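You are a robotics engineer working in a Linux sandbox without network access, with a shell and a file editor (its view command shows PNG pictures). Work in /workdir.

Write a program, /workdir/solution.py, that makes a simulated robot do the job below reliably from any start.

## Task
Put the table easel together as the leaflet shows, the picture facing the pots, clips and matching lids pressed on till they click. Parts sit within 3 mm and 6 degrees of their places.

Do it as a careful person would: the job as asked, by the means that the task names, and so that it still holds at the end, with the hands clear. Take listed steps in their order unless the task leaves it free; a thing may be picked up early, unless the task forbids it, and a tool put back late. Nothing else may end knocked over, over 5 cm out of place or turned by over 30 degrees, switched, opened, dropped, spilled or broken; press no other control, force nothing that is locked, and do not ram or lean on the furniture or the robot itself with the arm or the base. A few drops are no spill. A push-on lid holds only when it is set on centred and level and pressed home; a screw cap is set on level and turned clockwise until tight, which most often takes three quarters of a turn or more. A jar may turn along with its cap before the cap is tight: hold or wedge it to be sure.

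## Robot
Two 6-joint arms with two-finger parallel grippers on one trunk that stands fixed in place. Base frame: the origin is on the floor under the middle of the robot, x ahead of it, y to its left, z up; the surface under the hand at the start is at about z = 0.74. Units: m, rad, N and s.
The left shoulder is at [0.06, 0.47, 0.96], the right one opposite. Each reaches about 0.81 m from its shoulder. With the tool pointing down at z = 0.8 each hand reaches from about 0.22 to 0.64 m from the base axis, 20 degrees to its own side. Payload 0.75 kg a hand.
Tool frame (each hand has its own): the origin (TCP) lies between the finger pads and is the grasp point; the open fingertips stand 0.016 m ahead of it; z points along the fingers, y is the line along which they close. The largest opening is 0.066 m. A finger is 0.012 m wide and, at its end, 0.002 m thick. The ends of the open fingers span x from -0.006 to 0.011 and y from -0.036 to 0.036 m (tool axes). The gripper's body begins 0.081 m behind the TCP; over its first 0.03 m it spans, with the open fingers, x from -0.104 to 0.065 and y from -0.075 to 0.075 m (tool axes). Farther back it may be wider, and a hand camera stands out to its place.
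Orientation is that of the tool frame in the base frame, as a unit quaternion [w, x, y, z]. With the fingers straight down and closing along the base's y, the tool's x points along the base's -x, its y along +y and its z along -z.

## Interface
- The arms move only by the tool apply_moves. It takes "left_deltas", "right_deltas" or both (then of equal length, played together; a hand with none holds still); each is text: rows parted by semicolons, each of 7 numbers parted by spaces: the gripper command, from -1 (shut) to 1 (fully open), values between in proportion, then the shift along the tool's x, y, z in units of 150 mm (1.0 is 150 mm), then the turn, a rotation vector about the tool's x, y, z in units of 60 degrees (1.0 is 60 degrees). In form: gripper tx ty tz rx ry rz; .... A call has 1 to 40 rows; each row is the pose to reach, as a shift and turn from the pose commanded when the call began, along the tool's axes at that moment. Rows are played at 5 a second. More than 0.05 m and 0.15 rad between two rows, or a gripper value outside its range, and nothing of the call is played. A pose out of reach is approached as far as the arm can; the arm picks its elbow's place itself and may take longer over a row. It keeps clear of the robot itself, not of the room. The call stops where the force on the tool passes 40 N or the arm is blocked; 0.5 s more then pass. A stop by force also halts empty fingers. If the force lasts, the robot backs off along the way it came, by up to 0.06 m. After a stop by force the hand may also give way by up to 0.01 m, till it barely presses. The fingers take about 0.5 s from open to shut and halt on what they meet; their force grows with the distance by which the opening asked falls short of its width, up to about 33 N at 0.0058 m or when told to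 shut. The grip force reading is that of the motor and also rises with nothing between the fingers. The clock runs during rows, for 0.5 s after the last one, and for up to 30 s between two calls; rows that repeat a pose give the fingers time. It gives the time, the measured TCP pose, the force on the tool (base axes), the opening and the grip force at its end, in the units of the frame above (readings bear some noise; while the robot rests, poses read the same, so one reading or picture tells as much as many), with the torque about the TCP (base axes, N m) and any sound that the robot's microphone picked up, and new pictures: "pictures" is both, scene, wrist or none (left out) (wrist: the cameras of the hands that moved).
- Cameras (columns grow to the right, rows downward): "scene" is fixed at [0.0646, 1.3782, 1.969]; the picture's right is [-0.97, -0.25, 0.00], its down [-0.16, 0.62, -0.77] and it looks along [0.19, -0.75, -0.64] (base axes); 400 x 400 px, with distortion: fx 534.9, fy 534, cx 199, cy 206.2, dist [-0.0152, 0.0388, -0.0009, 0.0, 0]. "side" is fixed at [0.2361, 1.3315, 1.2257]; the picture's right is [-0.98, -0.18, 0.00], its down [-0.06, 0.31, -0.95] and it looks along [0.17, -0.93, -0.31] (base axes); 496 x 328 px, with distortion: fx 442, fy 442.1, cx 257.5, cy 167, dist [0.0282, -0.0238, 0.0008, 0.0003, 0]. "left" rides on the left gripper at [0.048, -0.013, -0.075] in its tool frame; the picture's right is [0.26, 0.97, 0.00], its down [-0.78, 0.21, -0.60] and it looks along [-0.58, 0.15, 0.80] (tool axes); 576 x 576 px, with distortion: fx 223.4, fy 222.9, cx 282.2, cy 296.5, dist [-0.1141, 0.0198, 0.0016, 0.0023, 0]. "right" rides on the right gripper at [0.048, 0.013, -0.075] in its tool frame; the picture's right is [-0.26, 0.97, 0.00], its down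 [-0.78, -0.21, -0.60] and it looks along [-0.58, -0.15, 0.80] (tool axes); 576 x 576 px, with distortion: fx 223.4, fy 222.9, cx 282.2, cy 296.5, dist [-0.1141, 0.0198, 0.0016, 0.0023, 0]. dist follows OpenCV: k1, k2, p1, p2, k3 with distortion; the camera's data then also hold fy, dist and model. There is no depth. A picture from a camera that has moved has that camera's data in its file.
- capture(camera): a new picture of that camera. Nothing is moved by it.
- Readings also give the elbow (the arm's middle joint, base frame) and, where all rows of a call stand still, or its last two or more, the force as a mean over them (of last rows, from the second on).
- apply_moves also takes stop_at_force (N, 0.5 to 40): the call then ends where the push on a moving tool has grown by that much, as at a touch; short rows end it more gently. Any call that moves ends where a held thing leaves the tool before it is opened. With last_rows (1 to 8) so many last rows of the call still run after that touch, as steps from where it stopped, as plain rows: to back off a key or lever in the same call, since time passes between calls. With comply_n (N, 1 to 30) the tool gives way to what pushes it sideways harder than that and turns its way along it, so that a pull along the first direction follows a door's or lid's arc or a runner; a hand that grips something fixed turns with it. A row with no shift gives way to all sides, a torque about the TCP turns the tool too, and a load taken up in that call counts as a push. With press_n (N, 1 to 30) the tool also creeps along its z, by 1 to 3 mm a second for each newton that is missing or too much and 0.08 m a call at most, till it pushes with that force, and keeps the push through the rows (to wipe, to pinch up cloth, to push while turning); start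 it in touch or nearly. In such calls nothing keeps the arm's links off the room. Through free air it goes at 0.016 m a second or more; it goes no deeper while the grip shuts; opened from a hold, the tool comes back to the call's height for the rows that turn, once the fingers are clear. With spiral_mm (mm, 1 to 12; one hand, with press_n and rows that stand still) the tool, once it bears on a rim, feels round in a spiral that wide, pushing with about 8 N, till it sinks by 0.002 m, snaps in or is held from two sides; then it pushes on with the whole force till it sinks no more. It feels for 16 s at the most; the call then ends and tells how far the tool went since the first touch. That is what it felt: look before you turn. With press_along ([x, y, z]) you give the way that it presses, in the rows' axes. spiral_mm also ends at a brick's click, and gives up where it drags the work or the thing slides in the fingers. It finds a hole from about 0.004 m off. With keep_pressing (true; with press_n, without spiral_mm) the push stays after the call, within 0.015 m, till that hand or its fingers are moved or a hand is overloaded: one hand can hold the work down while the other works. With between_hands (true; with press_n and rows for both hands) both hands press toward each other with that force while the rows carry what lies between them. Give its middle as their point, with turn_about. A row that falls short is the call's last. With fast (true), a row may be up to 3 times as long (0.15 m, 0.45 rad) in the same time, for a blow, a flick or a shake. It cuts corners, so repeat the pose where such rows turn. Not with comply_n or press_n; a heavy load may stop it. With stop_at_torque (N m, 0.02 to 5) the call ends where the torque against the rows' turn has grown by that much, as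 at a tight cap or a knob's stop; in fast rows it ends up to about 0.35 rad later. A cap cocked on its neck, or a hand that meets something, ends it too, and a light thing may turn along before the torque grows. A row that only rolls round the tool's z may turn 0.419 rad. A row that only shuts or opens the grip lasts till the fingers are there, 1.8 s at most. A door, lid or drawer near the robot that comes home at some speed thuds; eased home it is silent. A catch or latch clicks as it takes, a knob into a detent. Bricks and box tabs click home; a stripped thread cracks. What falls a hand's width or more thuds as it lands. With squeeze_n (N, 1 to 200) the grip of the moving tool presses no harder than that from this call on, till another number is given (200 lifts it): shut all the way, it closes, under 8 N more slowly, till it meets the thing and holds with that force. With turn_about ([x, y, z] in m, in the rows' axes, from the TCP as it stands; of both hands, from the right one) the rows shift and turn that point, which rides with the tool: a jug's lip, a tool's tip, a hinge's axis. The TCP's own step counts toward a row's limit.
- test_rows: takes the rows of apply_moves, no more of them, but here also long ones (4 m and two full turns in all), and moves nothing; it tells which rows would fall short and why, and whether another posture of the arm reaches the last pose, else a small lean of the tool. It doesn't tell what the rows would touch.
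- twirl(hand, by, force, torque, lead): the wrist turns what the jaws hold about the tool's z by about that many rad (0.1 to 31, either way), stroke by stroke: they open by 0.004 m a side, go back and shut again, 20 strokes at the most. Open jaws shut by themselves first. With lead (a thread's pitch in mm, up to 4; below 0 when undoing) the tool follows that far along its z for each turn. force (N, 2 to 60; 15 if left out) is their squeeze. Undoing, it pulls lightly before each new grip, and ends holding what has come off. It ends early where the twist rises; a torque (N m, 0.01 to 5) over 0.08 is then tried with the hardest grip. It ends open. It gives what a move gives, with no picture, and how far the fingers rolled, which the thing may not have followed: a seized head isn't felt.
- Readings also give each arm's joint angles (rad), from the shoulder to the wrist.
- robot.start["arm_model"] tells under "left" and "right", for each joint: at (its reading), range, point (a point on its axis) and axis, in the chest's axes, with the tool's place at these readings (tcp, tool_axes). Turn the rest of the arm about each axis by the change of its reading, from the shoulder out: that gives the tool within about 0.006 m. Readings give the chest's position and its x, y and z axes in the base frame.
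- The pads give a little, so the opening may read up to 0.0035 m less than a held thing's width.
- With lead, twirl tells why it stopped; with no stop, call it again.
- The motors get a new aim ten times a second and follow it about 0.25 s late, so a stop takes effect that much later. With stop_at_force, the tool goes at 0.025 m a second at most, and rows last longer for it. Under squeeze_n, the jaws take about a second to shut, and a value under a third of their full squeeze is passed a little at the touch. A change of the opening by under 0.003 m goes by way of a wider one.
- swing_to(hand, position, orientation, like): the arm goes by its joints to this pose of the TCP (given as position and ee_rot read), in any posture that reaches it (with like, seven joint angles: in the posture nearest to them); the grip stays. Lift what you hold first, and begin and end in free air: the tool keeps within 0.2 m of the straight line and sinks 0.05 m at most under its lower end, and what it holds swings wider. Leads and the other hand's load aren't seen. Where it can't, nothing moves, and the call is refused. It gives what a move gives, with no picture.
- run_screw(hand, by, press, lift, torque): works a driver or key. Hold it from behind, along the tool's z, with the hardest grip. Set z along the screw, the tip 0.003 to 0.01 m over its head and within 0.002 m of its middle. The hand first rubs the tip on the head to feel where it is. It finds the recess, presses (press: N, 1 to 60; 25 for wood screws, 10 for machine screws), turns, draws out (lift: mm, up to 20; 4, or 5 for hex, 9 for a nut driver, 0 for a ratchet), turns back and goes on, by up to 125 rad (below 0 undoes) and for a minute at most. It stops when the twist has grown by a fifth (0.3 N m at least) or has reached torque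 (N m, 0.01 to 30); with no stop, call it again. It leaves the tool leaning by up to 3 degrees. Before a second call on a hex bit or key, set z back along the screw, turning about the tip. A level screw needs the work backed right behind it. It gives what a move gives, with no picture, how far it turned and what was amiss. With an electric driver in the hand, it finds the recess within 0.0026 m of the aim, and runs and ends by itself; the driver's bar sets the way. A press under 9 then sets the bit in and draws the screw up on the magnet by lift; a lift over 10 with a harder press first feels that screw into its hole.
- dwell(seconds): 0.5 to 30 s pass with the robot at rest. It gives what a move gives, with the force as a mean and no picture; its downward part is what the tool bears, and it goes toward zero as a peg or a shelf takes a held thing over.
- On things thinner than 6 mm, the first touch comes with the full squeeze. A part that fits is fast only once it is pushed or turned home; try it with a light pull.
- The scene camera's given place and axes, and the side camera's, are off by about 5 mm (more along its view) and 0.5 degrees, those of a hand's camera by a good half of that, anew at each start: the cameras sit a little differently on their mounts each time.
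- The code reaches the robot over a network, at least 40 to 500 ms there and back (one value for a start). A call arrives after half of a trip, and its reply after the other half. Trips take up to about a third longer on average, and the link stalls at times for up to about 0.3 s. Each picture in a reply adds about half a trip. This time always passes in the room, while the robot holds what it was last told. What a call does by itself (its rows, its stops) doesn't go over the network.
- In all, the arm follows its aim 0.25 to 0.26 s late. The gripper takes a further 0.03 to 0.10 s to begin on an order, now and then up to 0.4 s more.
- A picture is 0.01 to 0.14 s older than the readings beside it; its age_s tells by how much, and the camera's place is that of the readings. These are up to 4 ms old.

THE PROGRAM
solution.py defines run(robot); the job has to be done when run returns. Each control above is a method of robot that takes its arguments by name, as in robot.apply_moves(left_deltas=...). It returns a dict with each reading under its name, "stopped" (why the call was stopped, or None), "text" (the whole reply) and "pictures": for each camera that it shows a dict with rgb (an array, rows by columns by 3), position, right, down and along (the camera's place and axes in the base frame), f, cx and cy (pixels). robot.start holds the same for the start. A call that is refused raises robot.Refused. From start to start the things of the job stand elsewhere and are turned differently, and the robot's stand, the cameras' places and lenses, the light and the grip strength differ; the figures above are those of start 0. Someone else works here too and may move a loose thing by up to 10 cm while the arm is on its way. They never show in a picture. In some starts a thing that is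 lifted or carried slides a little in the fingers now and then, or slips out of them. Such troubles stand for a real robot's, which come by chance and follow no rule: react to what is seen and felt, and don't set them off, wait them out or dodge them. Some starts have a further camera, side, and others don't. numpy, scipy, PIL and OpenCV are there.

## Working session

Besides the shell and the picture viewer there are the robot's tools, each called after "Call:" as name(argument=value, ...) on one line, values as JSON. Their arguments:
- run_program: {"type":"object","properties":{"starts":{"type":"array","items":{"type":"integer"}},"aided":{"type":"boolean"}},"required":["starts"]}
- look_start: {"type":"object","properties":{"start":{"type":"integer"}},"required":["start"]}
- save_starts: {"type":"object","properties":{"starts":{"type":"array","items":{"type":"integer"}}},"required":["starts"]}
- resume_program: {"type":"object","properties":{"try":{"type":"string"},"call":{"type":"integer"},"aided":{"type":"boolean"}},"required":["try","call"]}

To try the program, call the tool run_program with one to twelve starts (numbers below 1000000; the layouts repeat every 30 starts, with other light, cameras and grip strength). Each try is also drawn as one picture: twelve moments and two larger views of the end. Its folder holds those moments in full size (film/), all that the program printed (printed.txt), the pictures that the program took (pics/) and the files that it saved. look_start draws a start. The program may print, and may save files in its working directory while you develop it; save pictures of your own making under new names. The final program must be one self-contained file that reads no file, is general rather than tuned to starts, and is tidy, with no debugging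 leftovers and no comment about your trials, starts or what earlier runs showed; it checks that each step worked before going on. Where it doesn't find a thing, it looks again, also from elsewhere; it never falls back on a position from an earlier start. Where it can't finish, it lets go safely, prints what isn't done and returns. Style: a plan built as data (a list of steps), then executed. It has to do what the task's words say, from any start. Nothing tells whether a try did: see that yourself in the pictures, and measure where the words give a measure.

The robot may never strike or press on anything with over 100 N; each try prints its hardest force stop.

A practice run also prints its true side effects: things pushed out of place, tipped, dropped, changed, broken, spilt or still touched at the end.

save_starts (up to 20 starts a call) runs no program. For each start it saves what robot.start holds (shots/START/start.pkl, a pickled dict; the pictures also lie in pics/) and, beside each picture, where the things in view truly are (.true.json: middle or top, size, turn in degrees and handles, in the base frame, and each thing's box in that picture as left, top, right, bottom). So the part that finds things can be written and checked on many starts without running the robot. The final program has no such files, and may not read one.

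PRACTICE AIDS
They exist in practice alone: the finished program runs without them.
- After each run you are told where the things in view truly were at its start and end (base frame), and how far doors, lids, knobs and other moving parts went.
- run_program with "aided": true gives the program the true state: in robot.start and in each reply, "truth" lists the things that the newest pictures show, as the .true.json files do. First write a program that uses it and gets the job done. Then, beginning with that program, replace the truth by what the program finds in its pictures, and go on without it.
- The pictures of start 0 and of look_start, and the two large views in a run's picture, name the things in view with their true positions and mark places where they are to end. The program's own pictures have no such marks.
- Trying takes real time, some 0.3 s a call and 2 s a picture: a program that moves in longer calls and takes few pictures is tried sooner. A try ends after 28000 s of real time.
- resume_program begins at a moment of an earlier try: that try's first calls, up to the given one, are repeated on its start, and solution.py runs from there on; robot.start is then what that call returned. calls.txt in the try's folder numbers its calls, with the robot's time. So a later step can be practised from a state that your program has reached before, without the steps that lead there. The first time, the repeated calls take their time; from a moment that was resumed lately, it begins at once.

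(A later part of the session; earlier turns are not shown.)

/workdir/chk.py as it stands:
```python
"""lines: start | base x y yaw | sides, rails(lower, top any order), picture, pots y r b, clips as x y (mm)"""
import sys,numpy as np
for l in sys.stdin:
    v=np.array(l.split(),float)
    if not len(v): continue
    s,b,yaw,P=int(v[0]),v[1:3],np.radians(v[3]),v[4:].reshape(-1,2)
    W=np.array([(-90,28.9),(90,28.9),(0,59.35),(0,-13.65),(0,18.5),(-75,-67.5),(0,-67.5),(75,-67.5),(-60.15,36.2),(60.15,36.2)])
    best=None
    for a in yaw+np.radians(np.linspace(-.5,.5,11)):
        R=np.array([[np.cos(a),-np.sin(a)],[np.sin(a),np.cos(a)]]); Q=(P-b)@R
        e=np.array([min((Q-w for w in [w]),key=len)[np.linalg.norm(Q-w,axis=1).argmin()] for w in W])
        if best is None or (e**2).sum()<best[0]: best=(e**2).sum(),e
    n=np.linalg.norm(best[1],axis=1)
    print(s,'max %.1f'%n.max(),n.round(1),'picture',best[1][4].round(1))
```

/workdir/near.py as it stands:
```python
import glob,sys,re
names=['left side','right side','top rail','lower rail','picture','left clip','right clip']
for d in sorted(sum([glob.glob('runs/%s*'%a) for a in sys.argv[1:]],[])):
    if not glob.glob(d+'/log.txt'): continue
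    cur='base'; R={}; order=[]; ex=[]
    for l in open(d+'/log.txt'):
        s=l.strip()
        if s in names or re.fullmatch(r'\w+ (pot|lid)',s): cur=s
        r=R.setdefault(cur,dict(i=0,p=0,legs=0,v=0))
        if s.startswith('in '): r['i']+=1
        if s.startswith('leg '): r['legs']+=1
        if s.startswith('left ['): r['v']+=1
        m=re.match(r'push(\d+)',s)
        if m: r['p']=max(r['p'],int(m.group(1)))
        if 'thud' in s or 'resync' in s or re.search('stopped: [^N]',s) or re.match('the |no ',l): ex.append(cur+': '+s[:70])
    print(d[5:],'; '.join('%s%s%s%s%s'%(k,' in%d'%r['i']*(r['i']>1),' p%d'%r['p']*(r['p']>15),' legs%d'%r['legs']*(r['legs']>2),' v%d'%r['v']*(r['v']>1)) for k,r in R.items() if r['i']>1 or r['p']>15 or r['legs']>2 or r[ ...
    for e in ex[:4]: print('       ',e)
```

Call:
run_program(starts=[75,77,78,79,80,81,82,83,84,85,86,87])

```text
start 75: the program ran to its end; ended at 661 s after 408 calls; force stops 0; side effects: none; picture: runs/059_start75/film.png
truly, at the start (base frame, m): easel base middle [0.443, -0.1, 0.75], turned -90.0 degrees; green easel side middle [0.544, -0.369, 0.833], turned -110.0 degrees; green easel side middle [0.52, -0.435, 0.833], turned -110.0 degrees; orange cross rail middle [0.537, 0.221, 0.771], turned -63.0 degrees; orange cross rail middle [0.369, 0.321, 0.757], turned -105.0 degrees; picture board middle [0.584, 0.244, 0.828], turned -63.0 degrees; yellow paint pot middle [0.302, -0.441, 0.762], turned 55.0 degrees; red paint pot middle [0.401, -0.276, 0.762], turned 154.0 degrees; brown paint pot middle [0.272, -0.111, 0.762], turned 177.0 degrees; black picture clip middle [0.292, -0.006, 0.755], turned -71.0 degrees; black picture clip middle [0.244, 0.079, 0.755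], turned -2.0 degrees; yellow pot lid middle [0.59, -0.208, 0.746], turned -165.0 degrees; red pot lid middle [0.424, -0.355, 0.746], turned 170.0 degrees; brown pot lid middle [0.319, -0.33, 0.746], turned -54.0 degrees; slotted block middle [0.543, -0.406, 0.755], turned -110.0 degrees; slotted rest middle [0.537, 0.221, 0.753], turned -63.0 degrees
truly, at the end (base frame, m): easel base middle [0.445, -0.067, 0.75], turned -81.0 degrees; green easel side middle [0.46, 0.026, 0.823], turned -82.0 degrees; green easel side middle [0.487, -0.152, 0.823], turned -82.0 degrees; orange cross rail middle [0.432, -0.069, 0.779], turned 99.0 degrees; orange cross rail middle [0.504, -0.058, 0.895], turned -82.0 degrees; picture board middle [0.464, -0.065, 0.856], turned -81.0 degrees; yellow paint pot middle [0.368, -0.003, 0.768], turned 132.0 degrees; red paint pot middle [0.378, -0.077, 0.768], turned -139.0 degrees; brown paint pot middle [0.39, -0.151, 0.768], turned 79.0 degrees; black picture clip middle [0.49, -0.122, 0.922], turned -81.0 degrees; black picture clip middle [0.472, -0.003, 0.922], turned 98.0 degrees; yellow pot lid middle [0.368, -0.003, 0.789], turned -111.0 degrees; red pot lid middle [0.378, -0.077, 0.789], turned -106.0 degrees; brown pot lid middle [0.39, -0.151, 0.789], turned 14.0 degrees; slotted block middle [0.542, -0.406, 0.755], turned -110.0 degrees; slotted rest middle [0.538, 0.221, 0.753], turned -63.0 degrees
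END not done: [] cpu 111

start 77: the program ran to its end; ended at 884 s after 551 calls; force stops 1, the hardest at 40 N; side effects: none; picture: runs/059_start77/film.png
truly, at the start (base frame, m): easel base middle [0.442, 0.0, 0.75], turned -90.0 degrees; green easel side middle [0.56, -0.271, 0.833], turned -77.0 degrees; green easel side middle [0.575, -0.339, 0.833], turned -77.0 degrees; orange cross rail middle [0.419, 0.253, 0.771], turned -77.0 degrees; orange cross rail middle [0.273, 0.206, 0.757], turned -97.0 degrees; picture board middle [0.47, 0.265, 0.828], turned -77.0 degrees; yellow paint pot middle [0.263, -0.408, 0.762], turned -69.0 degrees; red paint pot middle [0.591, -0.049, 0.762], turned 53.0 degrees; brown paint pot middle [0.289, -0.215, 0.762], turned -15.0 degrees; black picture clip middle [0.554, 0.182, 0.755], turned -134.0 degrees; black picture clip middle [0.628, 0.223, 0.755], turned -59.0 degrees; yellow pot lid middle [0.274, -0.041, 0.746], turned -145.0 degrees; red pot lid middle [0.423, -0.177, 0.746], turned 161.0 degrees; brown pot lid middle [0.395, -0.309, 0.746], turned 8.0 degrees; slotted rest middle [0.419, 0.253, 0.753], turned -77.0 degrees; slotted block middle [0.578, -0.302, 0.755], turned -77.0 degrees
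truly, at the end (base frame, m): easel base middle [0.367, -0.041, 0.75], turned -54.0 degrees; green easel side middle [0.336, 0.049, 0.823], turned -54.0 degrees; green easel side middle [0.444, -0.096, 0.823], turned -54.0 degrees; orange cross rail middle [0.355, -0.048, 0.779], turned -54.0 degrees; orange cross rail middle [0.415, -0.005, 0.895], turned 127.0 degrees; picture board middle [0.382, -0.03, 0.856], turned -54.0 degrees; yellow paint pot middle [0.268, -0.022, 0.768], turned 42.0 degrees; red paint pot middle [0.312, -0.08, 0.768], turned 93.0 degrees; brown paint pot middle [0.357, -0.14, 0.768], turned -65.0 degrees; black picture clip middle [0.361, 0.029, 0.922], turned 127.0 degrees; black picture clip middle [0.432, -0.068, 0.922], turned -53.0 degrees; yellow pot lid middle [0.268, -0.022, 0.789], turned -139.0 degrees; red pot lid middle [0.312, -0.08, 0.789], turned -65.0 degrees; brown pot lid middle [0.357, -0.14, 0.789], turned 103.0 degrees; slotted rest middle [0.418, 0.253, 0.753], turned -77.0 degrees; slotted block middle [0.578, -0.302, 0.755], turned -77.0 degrees
the red lid is not in its place
   #197 apply_moves stopped: stopped in row 3 (left hand): the held thing left the tool; the commanded pose is now the measured one []
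the right arm was held up: stopped in row 3 (left hand): the held thing left the tool; the commanded pose is now the measured one
the rail has slipped out
   #307 apply_moves stopped: stopped in row 3 (left hand): the force on the tool passed its limit at 40 N (the readings are from after the stop); the 
the right clip does not go in
END not done: [] cpu 166

start 78: the program ran to its end; ended at 869 s after 538 calls; force stops 0; side effects: none; picture: runs/059_start78/film.png
truly, at the start (base frame, m): easel base middle [0.568, -0.023, 0.75], turned 97.0 degrees; green easel side middle [0.657, -0.227, 0.833], turned -96.0 degrees; green easel side middle [0.649, -0.297, 0.833], turned -96.0 degrees; orange cross rail middle [0.372, 0.193, 0.757], turned 90.0 degrees; orange cross rail middle [0.342, 0.232, 0.757], turned -92.0 degrees; picture board middle [0.693, 0.282, 0.828], turned -59.0 degrees; yellow paint pot middle [0.36, -0.327, 0.762], turned 80.0 degrees; red paint pot middle [0.369, -0.067, 0.762], turned 12.0 degrees; brown paint pot middle [0.415, -0.437, 0.762], turned -162.0 degrees; black picture clip middle [0.367, -0.01, 0.755], turned -67.0 degrees; black picture clip middle [0.45, 0.159, 0.755], turned 16.0 degrees; yellow pot lid middle [0.339, -0.458, 0.746], turned 62.0 degrees; red pot lid middle [0.457, -0.257, 0.746], turned -82.0 degrees; brown pot lid middle [0.716, -0.458, 0.746], turned -85.0 degrees; slotted block middle [0.664, -0.263, 0.755], turned -96.0 degrees; slotted rest middle [0.648, 0.255, 0.753], turned -59.0 degrees
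truly, at the end (base frame, m): easel base middle [0.423, -0.073, 0.75], turned -89.0 degrees; green easel side middle [0.451, 0.018, 0.823], turned -89.0 degrees; green easel side middle [0.454, -0.162, 0.823], turned -89.0 degrees; orange cross rail middle [0.41, -0.073, 0.779], turned -89.0 degrees; orange cross rail middle [0.483, -0.071, 0.895], turned -89.0 degrees; picture board middle [0.442, -0.071, 0.856], turned -89.0 degrees; yellow paint pot middle [0.355, 0.002, 0.768], turned 11.0 degrees; red paint pot middle [0.355, -0.075, 0.768], turned 40.0 degrees; brown paint pot middle [0.357, -0.148, 0.768], turned 1.0 degrees; black picture clip middle [0.461, -0.131, 0.922], turned 91.0 degrees; black picture clip middle [0.459, -0.011, 0.922], turned -89.0 degrees; yellow pot lid middle [0.355, 0.002, 0.789], turned 76.0 degrees; red pot lid middle [0.355, -0.075, 0.789], turned 52.0 degrees; brown pot lid middle [0.357, -0.148, 0.789], turned -24.0 degrees
   #301 apply_moves stopped: stopped in row 8 (right hand): the held thing left the tool; the commanded pose is now the measured one []
the right arm was held up: stopped in row 8 (right hand): the held thing left the tool; the commanded pose is now the measured one
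the yellow pot has slipped out
the brown pot does not go in
END not done: [] cpu 163

start 79: the program ran to its end; ended at 692 s after 428 calls; force stops 0; side effects: none; picture: runs/059_start79/film.png
truly, at the start (base frame, m): easel base middle [0.479, -0.024, 0.75], turned 83.0 degrees; green easel side middle [0.545, -0.316, 0.833], turned -77.0 degrees; green easel side middle [0.561, -0.384, 0.833], turned -77.0 degrees; orange cross rail middle [0.344, 0.322, 0.757], turned -131.0 degrees; orange cross rail middle [0.444, 0.261, 0.757], turned 93.0 degrees; picture board middle [0.656, 0.244, 0.828], turned -89.0 degrees; yellow paint pot middle [0.525, -0.469, 0.762], turned -165.0 degrees; red paint pot middle [0.652, -0.13, 0.762], turned 95.0 degrees; brown paint pot middle [0.306, -0.157, 0.762], turned -23.0 degrees; black picture clip middle [0.329, 0.09, 0.755], turned 10.0 degrees; black picture clip middle [0.514, 0.373, 0.755], turned 10.0 degrees; yellow pot lid middle [0.365, -0.299, 0.746], turned -151.0 degrees; red pot lid middle [0.38, -0.215, 0.746], turned 19.0 degrees; brown pot lid middle [0.346, -0.406, 0.746], turned 130.0 degrees; slotted block middle [0.564, -0.347, 0.755], turned -77.0 degrees; slotted rest middle [0.604, 0.242, 0.753], turned -89.0 degrees
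truly, at the end (base frame, m): easel base middle [0.417, -0.022, 0.75], turned -24.0 degrees; green easel side middle [0.346, 0.041, 0.823], turned -23.0 degrees; green easel side middle [0.511, -0.031, 0.823], turned -23.0 degrees; orange cross rail middle [0.44, 0.033, 0.895], turned 156.0 degrees; orange cross rail middle [0.412, -0.034, 0.779], turned 156.0 degrees; picture board middle [0.424, -0.004, 0.856], turned -24.0 degrees; yellow paint pot middle [0.321, -0.053, 0.768], turned -86.0 degrees; red paint pot middle [0.39, -0.084, 0.768], turned 169.0 degrees; brown paint pot middle [0.458, -0.113, 0.768], turned -54.0 degrees; black picture clip middle [0.486, -0.012, 0.922], turned 157.0 degrees; black picture clip middle [0.376, 0.036, 0.922], turned 157.0 degrees; yellow pot lid middle [0.321, -0.053, 0.789], turned -68.0 degrees; red pot lid middle [0.39, -0.084, 0.789], turned -50.0 degrees; brown pot lid middle [0.458, -0.113, 0.789], turned 136.0 degrees; slotted block middle [0.563, -0.348, 0.755], turned -77.0 degrees
END not done: [] cpu 124

start 80: the program ran to its end; ended at 667 s after 428 calls; force stops 0; side effects: none; picture: runs/059_start80/film.png
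truly, at the start (base frame, m): easel base middle [0.567, 0.131, 0.75], turned 178.0 degrees; green easel side middle [0.574, -0.184, 0.833], turned -90.0 degrees; green easel side middle [0.574, -0.254, 0.833], turned -90.0 degrees; orange cross rail middle [0.653, 0.468, 0.757], turned -97.0 degrees; orange cross rail middle [0.35, 0.386, 0.757], turned -85.0 degrees; picture board middle [0.59, 0.428, 0.828], turned -109.0 degrees; yellow paint pot middle [0.37, -0.316, 0.762], turned 139.0 degrees; red paint pot middle [0.379, -0.092, 0.762], turned 170.0 degrees; brown paint pot middle [0.458, -0.06, 0.762], turned -175.0 degrees; black picture clip middle [0.398, 0.477, 0.755], turned 1.0 degrees; black picture clip middle [0.302, 0.28, 0.755], turned -17.0 degrees; yellow pot lid middle [0.39, 0.173, 0.746], turned -3.0 degrees; red pot lid middle [0.362, -0.226, 0.746], turned 45.0 degrees; brown pot lid middle [0.296, -0.295, 0.746], turned -91.0 degrees; slotted block middle [0.585, -0.219, 0.755], turned -90.0 degrees; slotted rest middle [0.541, 0.445, 0.753], turned -109.0 degrees
truly, at the end (base frame, m): easel base middle [0.427, 0.103, 0.75], turned -25.0 degrees; green easel side middle [0.358, 0.168, 0.823], turned -25.0 degrees; green easel side middle [0.521, 0.092, 0.823], turned -25.0 degrees; orange cross rail middle [0.422, 0.091, 0.779], turned 155.0 degrees; orange cross rail middle [0.452, 0.158, 0.895], turned 155.0 degrees; picture board middle [0.434, 0.121, 0.856], turned -25.0 degrees; yellow paint pot middle [0.33, 0.073, 0.768], turned 153.0 degrees; red paint pot middle [0.399, 0.043, 0.768], turned 146.0 degrees; brown paint pot middle [0.466, 0.011, 0.768], turned -173.0 degrees; black picture clip middle [0.387, 0.162,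 0.922], turned -26.0 degrees; black picture clip middle [0.496, 0.112, 0.922], turned -25.0 degrees; yellow pot lid middle [0.33, 0.073, 0.789], turned -44.0 degrees; red pot lid middle [0.399, 0.043, 0.789], turned 4.0 degrees; brown pot lid middle [0.466, 0.011, 0.789], turned 110.0 degrees; slotted rest middle [0.539, 0.445, 0.753], turned -108.0 degrees
END not done: [] cpu 141

start 81: the program ran to its end; ended at 725 s after 442 calls; force stops 0; side effects: none; picture: runs/059_start81/film.png
truly, at the start (base frame, m): easel base middle [0.571, 0.046, 0.75], turned -2.0 degrees; green easel side middle [0.623, -0.137, 0.833], turned -115.0 degrees; green easel side middle [0.594, -0.201, 0.833], turned -115.0 degrees; orange cross rail middle [0.641, 0.293, 0.757], turned -76.0 degrees; orange cross rail middle [0.5, 0.313, 0.771], turned -76.0 degrees; picture board middle [0.601, 0.339, 0.828], turned -76.0 degrees; yellow paint pot middle [0.367, -0.059, 0.762], turned 0.0 degrees; red paint pot middle [0.324, 0.109, 0.762], turned -69.0 degrees; brown paint pot middle [0.427, -0.346, 0.762], turned 78.0 degrees; black picture clip middle [0.405, 0.405, 0.755], turned -87.0 degrees; black picture clip middle [0.358, 0.188, 0.755], turned -55.0 degrees; yellow pot lid middle [0.547, -0.321, 0.746], turned -33.0 degrees; red pot lid middle [0.374, -0.163, 0.746], turned 180.0 degrees; brown pot lid middle [0.473, -0.163, 0.746], turned 133.0 degrees; slotted rest middle [0.55, 0.326, 0.753], turned -76.0 degrees
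truly, at the end (base frame, m): easel base middle [0.487, 0.047, 0.75], turned -42.0 degrees; green easel side middle [0.574, 0.009, 0.823], turned -41.0 degrees; green easel side middle [0.439, 0.129, 0.823], turned -41.0 degrees; orange cross rail middle [0.478, 0.036, 0.779], turned 138.0 degrees; orange cross rail middle [0.526, 0.092, 0.895], turned 138.0 degrees; picture board middle [0.5, 0.061, 0.856], turned -42.0 degrees; yellow paint pot middle [0.386, 0.047, 0.768], turned 37.0 degrees; red paint pot middle [0.443, -0.003, 0.768], turned -53.0 degrees; brown paint pot middle [0.499, -0.053, 0.768], turned 31.0 degrees; black picture clip middle [0.467, 0.114, 0.922], turned 138.0 degrees; black picture clip middle [0.557, 0.034, 0.922], turned 138.0 degrees; yellow pot lid middle [0.386, 0.047, 0.789], turned 45.0 degrees; red pot lid middle [0.443, -0.003, 0.789], turned -161.0 degrees; brown pot lid middle [0.499, -0.053, 0.789], turned 91.0 degrees; slotted rest middle [0.55, 0.326, 0.753], turned -76.0 degrees
END not done: [] cpu 128

start 82: the program ran to its end; ended at 714 s after 410 calls; force stops 0; side effects: none; picture: runs/059_start82/film.png
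truly, at the start (base frame, m): easel base middle [0.485, 0.096, 0.75], turned 22.0 degrees; green easel side middle [0.466, -0.117, 0.833], turned -79.0 degrees; green easel side middle [0.48, -0.186, 0.833], turned -79.0 degrees; orange cross rail middle [0.552, 0.393, 0.771], turned -118.0 degrees; orange cross rail middle [0.365, 0.423, 0.757], turned 93.0 degrees; picture board middle [0.598, 0.369, 0.828], turned -118.0 degrees; yellow paint pot middle [0.333, -0.311, 0.762], turned -54.0 degrees; red paint pot middle [0.277, 0.155, 0.762], turned 14.0 degrees; brown paint pot middle [0.647, -0.112, 0.762], turned -152.0 degrees; black picture clip middle [0.261, 0.264, 0.755], turned -35.0 degrees; black picture clip middle [0.319, 0.395, 0.755], turned -73.0 degrees; yellow pot lid middle [0.419, -0.329, 0.746], turned -5.0 degrees; red pot lid middle [0.286, -0.187, 0.746], turned 105.0 degrees; brown pot lid middle [0.282, 0.049, 0.746], turned -94.0 degrees; slotted block middle [0.484, -0.15, 0.755], turned -79.0 degrees; slotted rest middle [0.552, 0.393, 0.753], turned -118.0 degrees
truly, at the end (base frame, m): easel base middle [0.447, 0.095, 0.75], turned -36.0 degrees; green easel side middle [0.391, 0.172, 0.823], turned -36.0 degrees; green easel side middle [0.537, 0.066, 0.823], turned -36.0 degrees; orange cross rail middle [0.439, 0.085, 0.779], turned -36.0 degrees; orange cross rail middle [0.482, 0.144, 0.895], turned -36.0 degrees; picture board middle [0.458, 0.111, 0.856], turned -36.0 degrees; yellow paint pot middle [0.347, 0.085, 0.768], turned -153.0 degrees; red paint pot middle [0.408, 0.042, 0.768], turned 39.0 degrees; brown paint pot middle [0.468, -0.003, 0.768], turned -125.0 degrees; black picture clip middle [0.419, 0.161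, 0.922], turned -36.0 degrees; black picture clip middle [0.516, 0.091, 0.922], turned 144.0 degrees; yellow pot lid middle [0.347, 0.085, 0.789], turned 93.0 degrees; red pot lid middle [0.408, 0.042, 0.789], turned -97.0 degrees; brown pot lid middle [0.468, -0.003, 0.789], turned -130.0 degrees; slotted rest middle [0.55, 0.395, 0.753], turned -117.0 degrees
END not done: [] cpu 108

start 83: the program ran to its end; ended at 712 s after 407 calls; force stops 0; side effects: none; picture: runs/059_start83/film.png
truly, at the start (base frame, m): easel base middle [0.422, 0.1, 0.75], turned 173.0 degrees; green easel side middle [0.49, -0.222, 0.833], turned -90.0 degrees; green easel side middle [0.489, -0.292, 0.833], turned -90.0 degrees; orange cross rail middle [0.262, 0.453, 0.757], turned -110.0 degrees; orange cross rail middle [0.622, 0.297, 0.757], turned 91.0 degrees; picture board middle [0.487, 0.378, 0.828], turned -66.0 degrees; yellow paint pot middle [0.699, -0.215, 0.762], turned -51.0 degrees; red paint pot middle [0.608, 0.049, 0.762], turned -5.0 degrees; brown paint pot middle [0.319, -0.076, 0.762], turned 94.0 degrees; black picture clip middle [0.311, 0.297, 0.755], turned 67.0 degrees; black picture clip middle [0.261, 0.282, 0.755], turned 5.0 degrees; yellow pot lid middle [0.593, -0.078, 0.746], turned -105.0 degrees; red pot lid middle [0.446, -0.114, 0.746], turned -114.0 degrees; brown pot lid middle [0.279, -0.422, 0.746], turned 9.0 degrees; slotted rest middle [0.439, 0.357, 0.753], turned -66.0 degrees; slotted block middle [0.5, -0.257, 0.755], turned -90.0 degrees
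truly, at the end (base frame, m): easel base middle [0.379, 0.055, 0.75], turned -49.0 degrees; green easel side middle [0.343, 0.142, 0.823], turned -50.0 degrees; green easel side middle [0.46, 0.006, 0.823], turned -50.0 degrees; orange cross rail middle [0.424, 0.094, 0.895], turned -49.0 degrees; orange cross rail middle [0.369, 0.047, 0.779], turned 131.0 degrees; picture board middle [0.393, 0.068, 0.856], turned -49.0 degrees; yellow paint pot middle [0.28, 0.067, 0.768], turned 10.0 degrees; red paint pot middle [0.328, 0.011, 0.768], turned 31.0 degrees; brown paint pot middle [0.376, -0.046, 0.768], turned 30.0 degrees; black picture clip middle [0.446, 0.034, 0.922], turned -50.0 degrees; black picture clip middle [0.368, 0.125, 0.922], turned -51.0 degrees; yellow pot lid middle [0.28, 0.067, 0.789], turned -64.0 degrees; red pot lid middle [0.328, 0.011, 0.789], turned -13.0 degrees; brown pot lid middle [0.376, -0.046, 0.789], turned -56.0 degrees; slotted rest middle [0.439, 0.357, 0.753], turned -66.0 degrees; slotted block middle [0.5, -0.257, 0.755], turned -91.0 degrees
the red pot is not in its place
END not done: [] cpu 118

start 84: the program ran to its end; ended at 728 s after 393 calls; force stops 0; side effects: none; picture: runs/059_start84/film.png
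truly, at the start (base frame, m): easel base middle [0.467, -0.054, 0.75], turned -169.0 degrees; green easel side middle [0.444, -0.306, 0.833], turned -88.0 degrees; green easel side middle [0.446, -0.376, 0.833], turned -88.0 degrees; orange cross rail middle [0.319, 0.221, 0.757], turned 91.0 degrees; orange cross rail middle [0.355, 0.28, 0.757], turned -84.0 degrees; picture board middle [0.524, 0.21, 0.828], turned -89.0 degrees; yellow paint pot middle [0.7, -0.295, 0.762], turned -102.0 degrees; red paint pot middle [0.329, -0.416, 0.762], turned -88.0 degrees; brown paint pot middle [0.578, -0.34, 0.762], turned 169.0 degrees; black picture clip middle [0.367, 0.133, 0.755], turned 79.0 degrees; black picture clip middle [0.26, 0.204, 0.755], turned -132.0 degrees; yellow pot lid middle [0.274, -0.223, 0.746], turned -149.0 degrees; red pot lid middle [0.269, -0.131, 0.746], turned 40.0 degrees; brown pot lid middle [0.283, -0.31, 0.746], turned 153.0 degrees; slotted block middle [0.456, -0.341, 0.755], turned -88.0 degrees; slotted rest middle [0.473, 0.209, 0.753], turned -89.0 degrees
truly, at the end (base frame, m): easel base middle [0.406, -0.081, 0.75], turned -90.0 degrees; green easel side middle [0.435, 0.01, 0.823], turned -91.0 degrees; green easel side middle [0.435, -0.17, 0.823], turned -91.0 degrees; orange cross rail middle [0.465, -0.081, 0.895], turned -90.0 degrees; orange cross rail middle [0.393, -0.08, 0.779], turned 90.0 degrees; picture board middle [0.425, -0.079, 0.856], turned -90.0 degrees; yellow paint pot middle [0.338, -0.005, 0.768], turned -41.0 degrees; red paint pot middle [0.339, -0.079, 0.768], turned -12.0 degrees; brown paint pot middle [0.339, -0.155, 0.768], turned -87.0 degrees; black picture clip middle [0.442,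 -0.139, 0.922], turned 91.0 degrees; black picture clip middle [0.443, -0.019, 0.922], turned -91.0 degrees; yellow pot lid middle [0.338, -0.005, 0.789], turned -104.0 degrees; red pot lid middle [0.339, -0.079, 0.789], turned 100.0 degrees; brown pot lid middle [0.339, -0.155, 0.789], turned -148.0 degrees; slotted block middle [0.456, -0.34, 0.755], turned -88.0 degrees; slotted rest middle [0.472, 0.209, 0.753], turned -89.0 degrees
END not done: [] cpu 128

start 85: the program ran to its end; ended at 748 s after 430 calls; force stops 0; side effects: none; picture: runs/059_start85/film.png
truly, at the start (base frame, m): easel base middle [0.461, 0.061, 0.75], turned -83.0 degrees; green easel side middle [0.543, -0.238, 0.833], turned -102.0 degrees; green easel side middle [0.528, -0.307, 0.833], turned -102.0 degrees; orange cross rail middle [0.521, 0.356, 0.771], turned -100.0 degrees; orange cross rail middle [0.239, 0.116, 0.757], turned 77.0 degrees; picture board middle [0.572, 0.347, 0.828], turned -100.0 degrees; yellow paint pot middle [0.323, -0.421, 0.762], turned 144.0 degrees; red paint pot middle [0.296, -0.264, 0.762], turned 153.0 degrees; brown paint pot middle [0.27, -0.049, 0.762], turned -158.0 degrees; black picture clip middle [0.309, 0.185, 0.755], turned -34.0 degrees; black picture clip middle [0.43, 0.24, 0.755], turned -172.0 degrees; yellow pot lid middle [0.369, -0.297, 0.746], turned 14.0 degrees; red pot lid middle [0.432, -0.398, 0.746], turned -9.0 degrees; brown pot lid middle [0.326, -0.13, 0.746], turned 136.0 degrees; slotted block middle [0.546, -0.275, 0.755], turned -102.0 degrees; slotted rest middle [0.521, 0.356, 0.753], turned -100.0 degrees
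truly, at the end (base frame, m): easel base middle [0.422, 0.033, 0.75], turned -55.0 degrees; green easel side middle [0.395, 0.124, 0.823], turned -56.0 degrees; green easel side middle [0.497, -0.024, 0.823], turned -56.0 degrees; orange cross rail middle [0.411, 0.026, 0.779], turned 125.0 degrees; orange cross rail middle [0.471, 0.067, 0.895], turned -55.0 degrees; picture board middle [0.437, 0.045, 0.856], turned -55.0 degrees; yellow paint pot middle [0.324, 0.057, 0.768], turned 167.0 degrees; red paint pot middle [0.366, -0.004, 0.768], turned -131.0 degrees; brown paint pot middle [0.408, -0.067, 0.768], turned 156.0 degrees; black picture clip middle [0.486, 0.006, 0.922], turned 125.0 degrees; black picture clip middle [0.418, 0.104, 0.922], turned -55.0 degrees; yellow pot lid middle [0.324, 0.057, 0.789], turned 63.0 degrees; red pot lid middle [0.366, -0.004, 0.789], turned 100.0 degrees; brown pot lid middle [0.408, -0.067, 0.789], turned 82.0 degrees; slotted rest middle [0.519, 0.356, 0.753], turned -98.0 degrees; slotted block middle [0.546, -0.275, 0.755], turned -102.0 degrees
END not done: [] cpu 115

start 86: the program ran to its end; ended at 740 s after 423 calls; force stops 0; side effects: none; picture: runs/059_start86/film.png
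truly, at the start (base frame, m): easel base middle [0.426, -0.085, 0.75], turned -93.0 degrees; green easel side middle [0.524, -0.361, 0.833], turned -83.0 degrees; green easel side middle [0.533, -0.43, 0.833], turned -83.0 degrees; orange cross rail middle [0.502, 0.232, 0.771], turned -92.0 degrees; orange cross rail middle [0.399, 0.321, 0.744], turned -94.0 degrees; picture board middle [0.553, 0.23, 0.828], turned -92.0 degrees; yellow paint pot middle [0.274, -0.185, 0.762], turned 92.0 degrees; red paint pot middle [0.338, -0.262, 0.762], turned 91.0 degrees; brown paint pot middle [0.599, -0.247, 0.762], turned 98.0 degrees; black picture clip middle [0.294, 0.088, 0.755], turned 92.0 degrees; black picture clip middle [0.346, 0.188, 0.755], turned 119.0 degrees; yellow pot lid middle [0.366, -0.464, 0.746], turned 28.0 degrees; red pot lid middle [0.356, -0.367, 0.746], turned -6.0 degrees; brown pot lid middle [0.444, -0.549, 0.746], turned 23.0 degrees; slotted rest middle [0.502, 0.232, 0.753], turned -92.0 degrees; slotted block middle [0.539, -0.394, 0.755], turned -83.0 degrees
truly, at the end (base frame, m): easel base middle [0.399, -0.075, 0.75], turned -75.0 degrees; green easel side middle [0.404, 0.02, 0.823], turned -75.0 degrees; green easel side middle [0.451, -0.154, 0.823], turned -75.0 degrees; orange cross rail middle [0.457, -0.059, 0.895], turned -75.0 degrees; orange cross rail middle [0.386, -0.078, 0.779], turned -75.0 degrees; picture board middle [0.417, -0.068, 0.856], turned -75.0 degrees; yellow paint pot middle [0.315, -0.02, 0.768], turned 103.0 degrees; red paint pot middle [0.334, -0.092, 0.768], turned 149.0 degrees; brown paint pot middle [0.354, -0.165, 0.768], turned 41.0 degrees; black picture clip middle [0.418, -0.006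, 0.922], turned -75.0 degrees; black picture clip middle [0.45, -0.121, 0.922], turned 105.0 degrees; yellow pot lid middle [0.315, -0.02, 0.789], turned 133.0 degrees; red pot lid middle [0.334, -0.092, 0.789], turned 83.0 degrees; brown pot lid middle [0.354, -0.165, 0.789], turned 144.0 degrees; slotted block middle [0.539, -0.394, 0.755], turned -83.0 degrees; slotted rest middle [0.503, 0.232, 0.753], turned -93.0 degrees
the base is not in its place
END not done: [] cpu 128

start 87: the program ran to its end; ended at 775 s after 486 calls; force stops 2, the hardest at 49 N; side effects: none; picture: runs/059_start87/film.png
truly, at the start (base frame, m): easel base middle [0.502, -0.017, 0.75], turned 170.0 degrees; green easel side middle [0.433, -0.312, 0.833], turned -121.0 degrees; green easel side middle [0.397, -0.372, 0.833], turned -121.0 degrees; orange cross rail middle [0.5, 0.244, 0.771], turned -97.0 degrees; orange cross rail middle [0.323, 0.016, 0.757], turned -96.0 degrees; picture board middle [0.551, 0.238, 0.828], turned -97.0 degrees; yellow paint pot middle [0.271, -0.319, 0.762], turned 13.0 degrees; red paint pot middle [0.636, -0.21, 0.762], turned 99.0 degrees; brown paint pot middle [0.356, -0.19, 0.762], turned 103.0 degrees; black picture clip middle [0.282, 0.246, 0.755], turned 62.0 degrees; black picture clip middle [0.317, 0.339, 0.755], turned -48.0 degrees; yellow pot lid middle [0.268, -0.391, 0.746], turned -107.0 degrees; red pot lid middle [0.259, 0.042, 0.746], turned 92.0 degrees; brown pot lid middle [0.458, -0.193, 0.746], turned -127.0 degrees; slotted rest middle [0.5, 0.244, 0.753], turned -97.0 degrees; slotted block middle [0.425, -0.348, 0.755], turned -121.0 degrees
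truly, at the end (base frame, m): easel base middle [0.337, -0.021, 0.75], turned 105.0 degrees; green easel side middle [0.332, -0.116, 0.823], turned 105.0 degrees; green easel side middle [0.286, 0.058, 0.823], turned 105.0 degrees; orange cross rail middle [0.35, -0.018, 0.779], turned 105.0 degrees; orange cross rail middle [0.28, -0.037, 0.895], turned 105.0 degrees; picture board middle [0.319, -0.026, 0.856], turned 105.0 degrees; yellow paint pot middle [0.423, -0.076, 0.768], turned 21.0 degrees; red paint pot middle [0.404, -0.003, 0.768], turned -154.0 degrees; brown paint pot middle [0.383, 0.068, 0.768], turned 79.0 degrees; black picture clip middle [0.317, -0.089, 0.922], turned -76.0 degrees; black picture clip middle [0.286, 0.027, 0.922], turned -76.0 degrees; yellow pot lid middle [0.423, -0.076, 0.789], turned -63.0 degrees; red pot lid middle [0.404, -0.003, 0.789], turned -163.0 degrees; brown pot lid middle [0.383, 0.068, 0.789], turned 84.0 degrees; slotted block middle [0.425, -0.347, 0.755], turned -121.0 degrees; slotted rest middle [0.495, 0.244, 0.753], turned -96.0 degrees
   #62 apply_moves stopped: stopped in row 1 (left hand): the force on the tool passed its limit at 49 N (the readings are from after the stop); the c
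   #255 apply_moves stopped: stopped in row 3 (left hand): the force on the tool passed its limit at 40 N (the readings are from after the stop); the 
END not done: [] cpu 133
```

```bash
cd /workdir; export OMP_NUM_THREADS=1 OPENBLAS_NUM_THREADS=1
python3 chk.py <<'E' | cut -c1-12
75 445 -67 -81 460 26 487 -152 432 -69 504 -58 464 -65 368 -3 378 -77 390 -151 490 -122 472 -3
77 367 -41 -54 336 49 444 -96 355 -48 415 -5 382 -30 268 -22 312 -80 357 -140 361 29 432 -68
78 423 -73 -89 451 18 454 -162 410 -73 483 -71 442 -71 355 2 355 -75 357 -148 461 -131 459 -11
79 417 -22 -24 346 41 511 -31 440 33 412 -34 424 -4 321 -53 390 -84 458 -113 486 -12 376 36
80 427 103 -25 358 168 521 92 422 91 452 158 434 121 330 73 399 43 466 11 387 162 496 112
81 487 47 -42 574 9 439 129 478 36 526 92 500 61 386 47 443 -3 499 -53 467 114 557 34
82 447 95 -36 391 172 537 66 439 85 482 144 458 111 347 85 408 42 468 -3 419 161 516 91
83 379 55 -49 343 142 460 6 424 94 369 47 393 68 280 67 328 11 376 -46 446 34 368 125
84 406 -81 -90 435 10 435 -170 465 -81 393 -80 425 -79 338 -5 339 -79 339 -155 442 -139 443 -19
85 422 33 -55 395 124 497 -24 411 26 471 67 437 45 324 57 366 -4 408 -67 486 6 418 104
86 399 -75 -75 404 20 451 -154 457 -59 386 -78 417 -68 315 -20 334 -92 354 -165 418 -6 450 -121
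87 337 -21 105 332 -116 286 58 350 -18 280 -37 319 -26 423 -76 404 -3 383 68 317 -89 286 27
E
python3 near.py 059 | cut -c1-200; head -32 runs/059_start87/log.txt | cut -c1-150; sed -n 58,64p runs/059_start87/calls.txt | cut -c1-80
```

```text
75 max 1.0 [
77 max 1.5 [
78 max 1.8 [
79 max 1.1 [
80 max 1.6 [
81 max 1.0 [
82 max 2.2 [
83 max 1.4 [
84 max 2.2 [
85 max 2.1 [
86 max 2.5 [
87 max 1.9 [
059_start75 
059_start77 base legs3; right side in2; lower rail legs3; right clip in5 p20 legs3; yellow pot in3
        base: the red lid is not in its place
        lower rail: #197 apply_moves stopped: stopped in row 3 (left hand): the held thing
        lower rail: the right arm was held up: stopped in row 3 (left hand): the held thin
        lower rail: the rail has slipped out
059_start78 right side in2; yellow pot in2; brown pot in5 legs3
        yellow pot: #301 apply_moves stopped: stopped in row 8 (right hand): the held thin
        yellow pot: the right arm was held up: stopped in row 8 (right hand): the held thi
        yellow pot: the yellow pot has slipped out
        brown pot: the brown pot does not go in
059_start79 
059_start80 
059_start81 
059_start82 left side in2
059_start83 
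        red pot: the red pot is not in its place
059_start84 top rail v2
059_start85 brown pot in2
059_start86 
        base: the base is not in its place
059_start87 left clip in2 p20; red pot in2; yellow lid in2
        base: #62 apply_moves stopped: stopped in row 1 (left hand): the force on th
        left clip: #255 apply_moves stopped: stopped in row 3 (left hand): the force on t
  base [ 0.5  -0.02] 170 -> [ 0.34 -0.02] 100 ['rail', 'red lid']
  leg rail [0.32 0.01 0.74] right [ 0.  0. 20.] lean 0 variant 0 [ 0.58 -0.34  0.74] True None
  #36 confirm rail True [  0.4   0.3  -1.4 |  0.9  -0.0   0.1]
  #38 confirm rail True [ -0.1   0.2   0.3 | -0.2   0.0  -0.0]
  width 0.0082
  #49 confirm rail True [ -1.5   0.8  -2.5 | -2.8   3.6  -0.4]
  leg red lid [0.26 0.04 0.74] left [0. 0. 8.] lean 0 variant 20 [0.26 0.43 0.74] True None
  #51 confirm red lid True [  0.5  -0.8   0.0 |  0.3   0.3   0.0]
  #53 confirm red lid True [ -0.0   0.2  -0.0 |  0.2   0.1  -0.0]
  width 0.0426
   #62 apply_moves stopped: stopped in row 1 (left hand): the force on the tool passed its limit at 49 N (the readings are from after the stop); the c
  #64 confirm red lid True [  1.3   0.2   0.0 |  0.2  -1.8   0.1]
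  slide left True 18 of 19
  #69 confirm base True [ -0.8  -0.8   0.3 |  0.1  -0.1   0.0]
  #71 confirm base True [  0.2   0.1   0.1 | -0.0   0.0  -0.0]
  width 0.0334
  base [ 0.35 -0.02] 111 -> [ 0.33 -0.02] 101 []
  slide left True 3 of 3
  #79 confirm base True [  1.7  -0.0   0.7 |  0.0   0.2  -0.0]
  #81 confirm base True [  0.1  -0.1  -0.0 |  0.0  -0.0  -0.0]
  width 0.0332
  base [ 0.34 -0.02] 105 -> [ 0.34 -0.02] 105 []
left side
  leg side [ 0.43 -0.31  0.76] right [ 0. 13. 50.] lean 30 variant 0 [ 0.33 -0.12  0.75] True None
  #89 confirm side True [ -0.9   0.7  -0.2 |  0.3   0.1   0.1]
  #91 confirm side True [  0.2  -0.0   0.0 | -0.0   0.0   0.0]
  width 0.0084
    look   [[2.2, -2.8, 27.4], [2.1, -2.8, 27.6]] [0.2 0.3 0.1] [-12.9 -13.6   1.3] [0.88 0.8 ]
    line   [[-5.5, -0.4, 27.0], [-5.3, -0.4, 27.1]] [ 0.1  5.  -0.1] [-13.7 -16.4   0.6] []
    close  [[-5.3, -0.9, 22.7], [-5.3, -0.9, 22.8]] [ 0.  5. -0.] [4.6 3.6 4.3] []
    close  [[-4.5, -0.9, 17.8], [-4.6, -0.9, 17.6]] [-0.2  5.   0.1] [3.8 3.3 4.2] []
    in     [[1.4, 1.1, 3.6], [1.3, 1.1, 3.3]] [-0.3 -0.2  0. ] [14.5 16.3 -5.6] []
58 123.3 s capture
59 124.4 s apply_moves
60 125.6 s apply_moves
61 127.1 s apply_moves
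62 127.9 s apply_moves
63 129.3 s apply_moves
64 129.4 s capture
```

View /workdir/runs/059_start87/film.png

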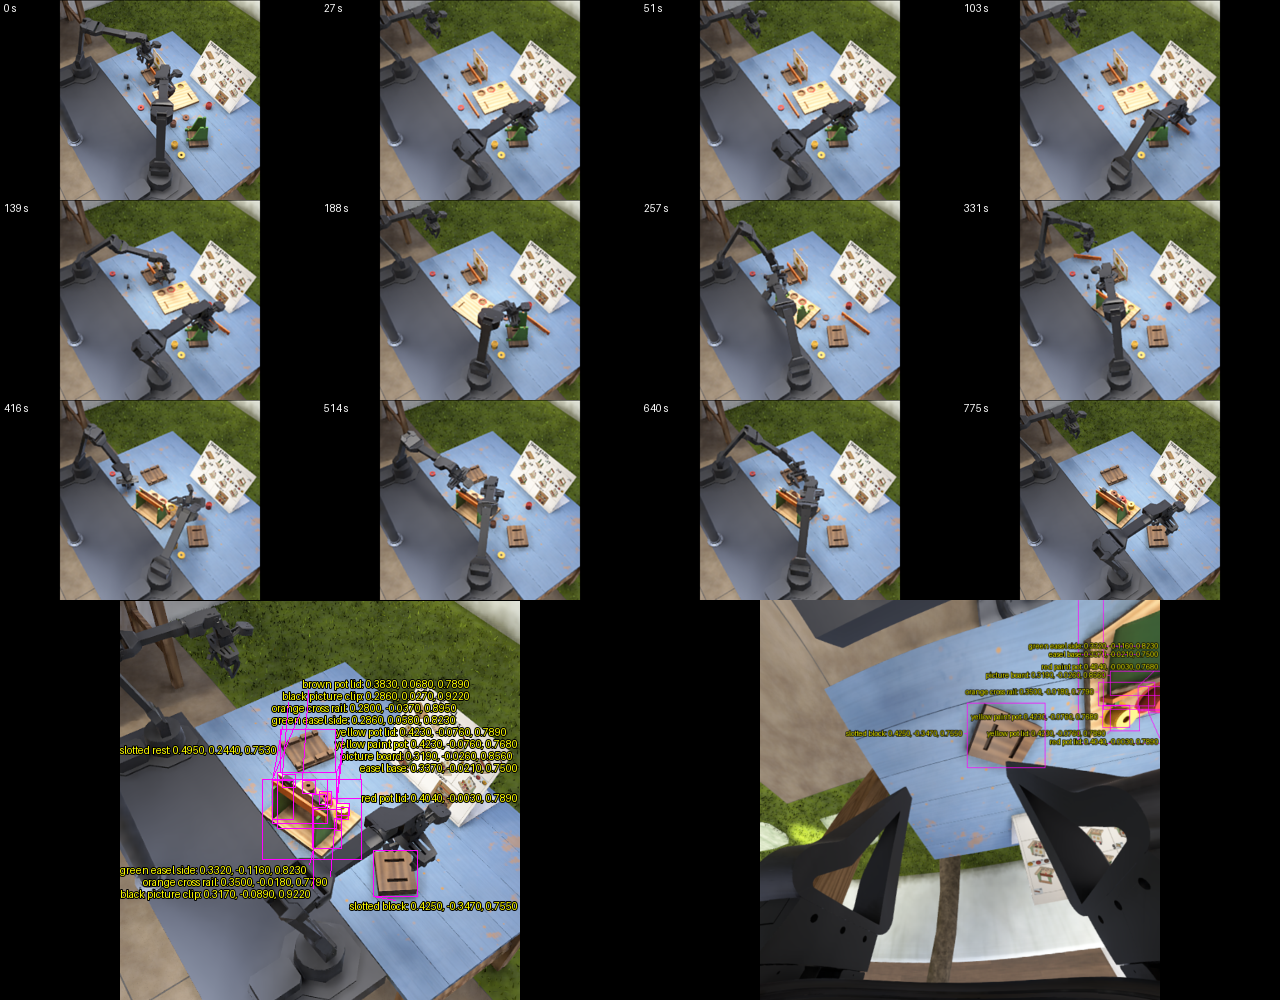

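```bash
cd /workdir; export OMP_NUM_THREADS=1 OPENBLAS_NUM_THREADS=1
python3 chk.py <<'E'
82 447 95 -36 391 172 537 66 439 85 482 144 458 111 347 85 408 42 468 -3 419 161 516 91
84 406 -81 -90 435 10 435 -170 465 -81 393 -80 425 -79 338 -5 339 -79 339 -155 442 -139 443 -19
85 422 33 -55 395 124 497 -24 411 26 471 67 437 45 324 57 366 -4 408 -67 486 6 418 104
86 399 -75 -75 404 20 451 -154 457 -59 386 -78 417 -68 315 -20 334 -92 354 -165 418 -6 450 -121
E
tail -19 runs/059_start86/log.txt | cut -c1-110 | head -14; awk '/^right clip/{f=1} /^yellow pot/{f=0} f' runs/059_start77/log.txt | cut -c1-135 | grep -v 'line\|confirm' | head -42
```

```text
82 max 2.2 [0.8 0.4 0.9 1.1 1.  0.8 1.8 0.7 1.5 2.2] picture [-0.5  0.9]
84 max 2.2 [1.  1.  0.4 1.2 2.1 1.1 2.1 1.1 2.  2.2] picture [-2.   0.5]
85 max 2.1 [0.5 0.8 0.4 0.8 1.5 0.4 1.3 0.9 1.  2.1] picture [-1.4  0.7]
86 max 2.5 [1.  0.4 0.8 0.6 2.1 1.  0.8 0.4 1.4 2.5] picture [-2.   0.7]
    down   [[0.8, 0.6, 1.1]] [-0.   0.1 -0.2] [ 2.2 -0.1 11.9] []
    ease   [[0.7, 0.5, 1.1]] [-0.   0.1 -0.2] [-2.9 -4.5  6.7] []
    left [-0.2 -0.3 -0.8 -1.4 -1.1  0. ] [-0.7  0.5  0.1 -0.9  0.4 -0. ] [np.float64(0.74), np.float64(0.75)]
    face 0.87 [-1.4 -7.7  0.8 -3.4  0.1  0.1]
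  push right 0.020520805649507135 0.9848077530122054
  pushed [-2.39056855  2.37832366  0.37180551]
    face 0.95 [-1.8  1.6  0.1  0.5 -0.1 -0.2]
    over
      left side 0.74 [-0.3  1.   0.2]
      right side 0.75 [0.3 0.9 0.7]
      top rail 0.96 [0.2 0.5 0.6]
      lower rail 0.93 [-0.5  0.8  0. ]
      picture 0.89 [-1.8  0.9  0.3]
      left clip 0.85 [-1.6  0.9  0. ]
right clip
  leg clip [0.63 0.22 0.74] left [ 0.  0. 20.] lean 40 variant 1 [ 0.43 -0.07  0.91] True None
  width 0.0168
    look   [[-0.6, -0.0, 35.3], [-0.6, 0.1, 35.3]] [0.3 0.1 0.2] [ 16.3 -18.7  -1.1] [0.93 0.88 0.84]
    close  [[1.0, -1.8, 32.6], [1.0, -2.0, 32.6]] [-0.1 -0.  -0.3] [ 13.  -15.2   3.1] []
    close  [[1.2, 0.5, 28.3], [1.2, 0.6, 28.5]] [-0.1 -0.4  0.2] [  9.6 -10.3   3.7] []
    in     [[0.7, 2.3, 15.7], [0.7, 2.5, 15.9]] [-0.1 -0.4  0.3] [2.3 0.8 8.4] []
    look   [[0.8, 2.6, 15.3], [0.8, 2.7, 15.7]] [-0.3 -0.8  0.2] [2.3 0.8 8.4] [0.91 0.89 0.82]
    down   [[3.9, 2.8, 14.1], [3.9, 3.1, 15.1]] [-0.2 -1.8  0.5] [10.7 -5.8 18. ] []
    push5  [[3.5, 3.0, 13.4], [3.5, 3.1, 14.3]] [-0.1 -1.6  0.3] [ 5.9 -0.6 16.5] []
    push10 [[3.5, 3.1, 12.9], [3.5, 3.4, 13.9]] [-0.3 -1.7  0.6] [ 6.8 -1.6 20.6] []
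   #307 apply_moves stopped: stopped in row 3 (left hand): the force on the tool passed its limit at 40 N (the readings are from after 
    push15 [[2.8, 3.1, 13.4], [2.7, 3.5, 14.3]] [-0.5 -1.8  0.6] [-6.6  9.  -1.2] []
    push20 [[1.8, 2.5, 12.8], [1.8, 2.8, 13.6]] [-0.7 -1.5  0.6] [14.6 -8.2 23.4] []
    look   [[4.4, -2.6, 49.8], [4.4, -2.2, 50.5]] [-1.4 -1.4  0.8] [-1.9  1.1 -9.9] [0.92 0.88 0.79]
    close  [[2.2, -2.3, 42.0], [2.2, -2.6, 42.8]] [ 0.3 -1.5 -0.6] [ 5.6 -4.5  6.1] []
    close  [[0.7, -3.1, 35.7], [0.7, -3.3, 36.0]] [-0.2 -0.7 -0.4] [ 0.6 -0.9  3.9] []
    in     [[0.8, -3.2, 20.6], [0.8, -3.3, 21.0]] [ 0.1 -0.7 -0.1] [ 3.7 -3.9  7.4] []
    look   [[0.5, -3.5, 19.9], [0.5, -3.6, 20.3]] [ 0.  -0.7 -0.3] [ 3.7 -3.9  7.4] [0.92 0.84 0.76]
    look   [[1.6, -8.2, 50.1], [1.6, -8.4, 51.3]] [-0.3 -2.3 -0.4] [-1.5  0.5 -8.7] [0.92 0.85 0.81]
    close  [[1.2, -2.9, 43.1], [1.2, -3.1, 44.0]] [-0.1 -1.7 -0.3] [ 4.9 -5.3  6.6] []
    close  [[1.2, -2.5, 36.1], [1.2, -2.7, 36.6]] [ 0.1 -0.9 -0.4] [-14.5  20.   -3.6] []
    in     [[1.8, -3.4, 20.2], [1.8, -3.5, 20.6]] [-0.1 -0.7 -0.2] [ 3.3 -3.1  7.6] []
    look   [[1.6, -3.4, 19.4], [1.6, -3.5, 19.8]] [-0.1 -0.6 -0.2] [ 3.3 -3.1  7.6] [0.92 0.83 0.8 ]
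    look   [[3.4, -7.2, 49.7], [3.3, -7.4, 50.7]] [-0.5 -1.9 -0.4] [-2.6  1.  -9.3] [0.93 0.86 0.8 ]
    close  [[2.2, -3.7, 45.9], [2.2, -4.0, 46.8]] [ 0.  -1.7 -0.6] [ 3.3 -4.4  6.5] []
    close  [[-0.0, -2.9, 36.0], [-0.0, -3.0, 36.4]] [-0.2 -0.8 -0.2] [0.4 0.6 3.4] []
    in     [[0.7, -2.9, 20.8], [0.7, -3.1, 21.2]] [ 0.  -0.7 -0.4] [ 5.  -3.3  6.5] []
    look   [[1.0, -2.8, 20.2], [1.0, -2.8, 20.7]] [-0.  -0.8 -0.1] [ 5.  -3.3  6.5] [0.92 0.84 0.8 ]
the right clip does not go in
right clip
  leg clip [ 0.43 -0.07  0.96] left [ 0.  0. 20.] lean 40 variant 0 [0.51 0.12 0.74] False None
  leg clip [0.51 0.12 0.74] left [ 0.  0. 20.] lean 30 variant 1 [ 0.42 -0.07  0.91] True None
  width 0.0168
    look   [[0.8, 3.7, 36.5], [0.8, 3.7, 36.8]] [-0.1 -0.6 -0. ] [-17.1  22.5  -3.6] [0.92 0.82 0.75]
    close  [[0.9, -2.1, 28.3], [0.9, -1.9, 28.4]] [ 0.1 -0.2  0.4] [ 22.2 -25.6   2.6] []
    close  [[1.2, -0.4, 21.7], [1.2, -0.4, 21.9]] [ 0.2 -0.3  0. ] [ 12.7 -14.5   3.6] []
    in     [[-0.4, 0.6, 13.9], [-0.4, 0.5, 13.8]] [ 0.1  0.2 -0.3] [ 4.  -3.6  4.2] []
    look   [[-0.7, -0.1, 13.8], [-0.7, -0.4, 13.2]] [ 0.1  1.  -0.6] [ 4.  -3.6  4.2] [0.91 0.83 0.74]
   #367 apply_moves stopped: None ['heard: snap']
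    down   [[-1.4, 0.0, -0.2], [-1.4, -0.1, -0.3]] [ 0.   0.2 -0.3] [-11.4  16.7  -0.1] []
    ease   [[-1.0, 0.2, -0.4], [-1.0, 0.2, -0.4]] [-0.3  0.1  0. ] [ 10.5 -10.    1.9] []
```

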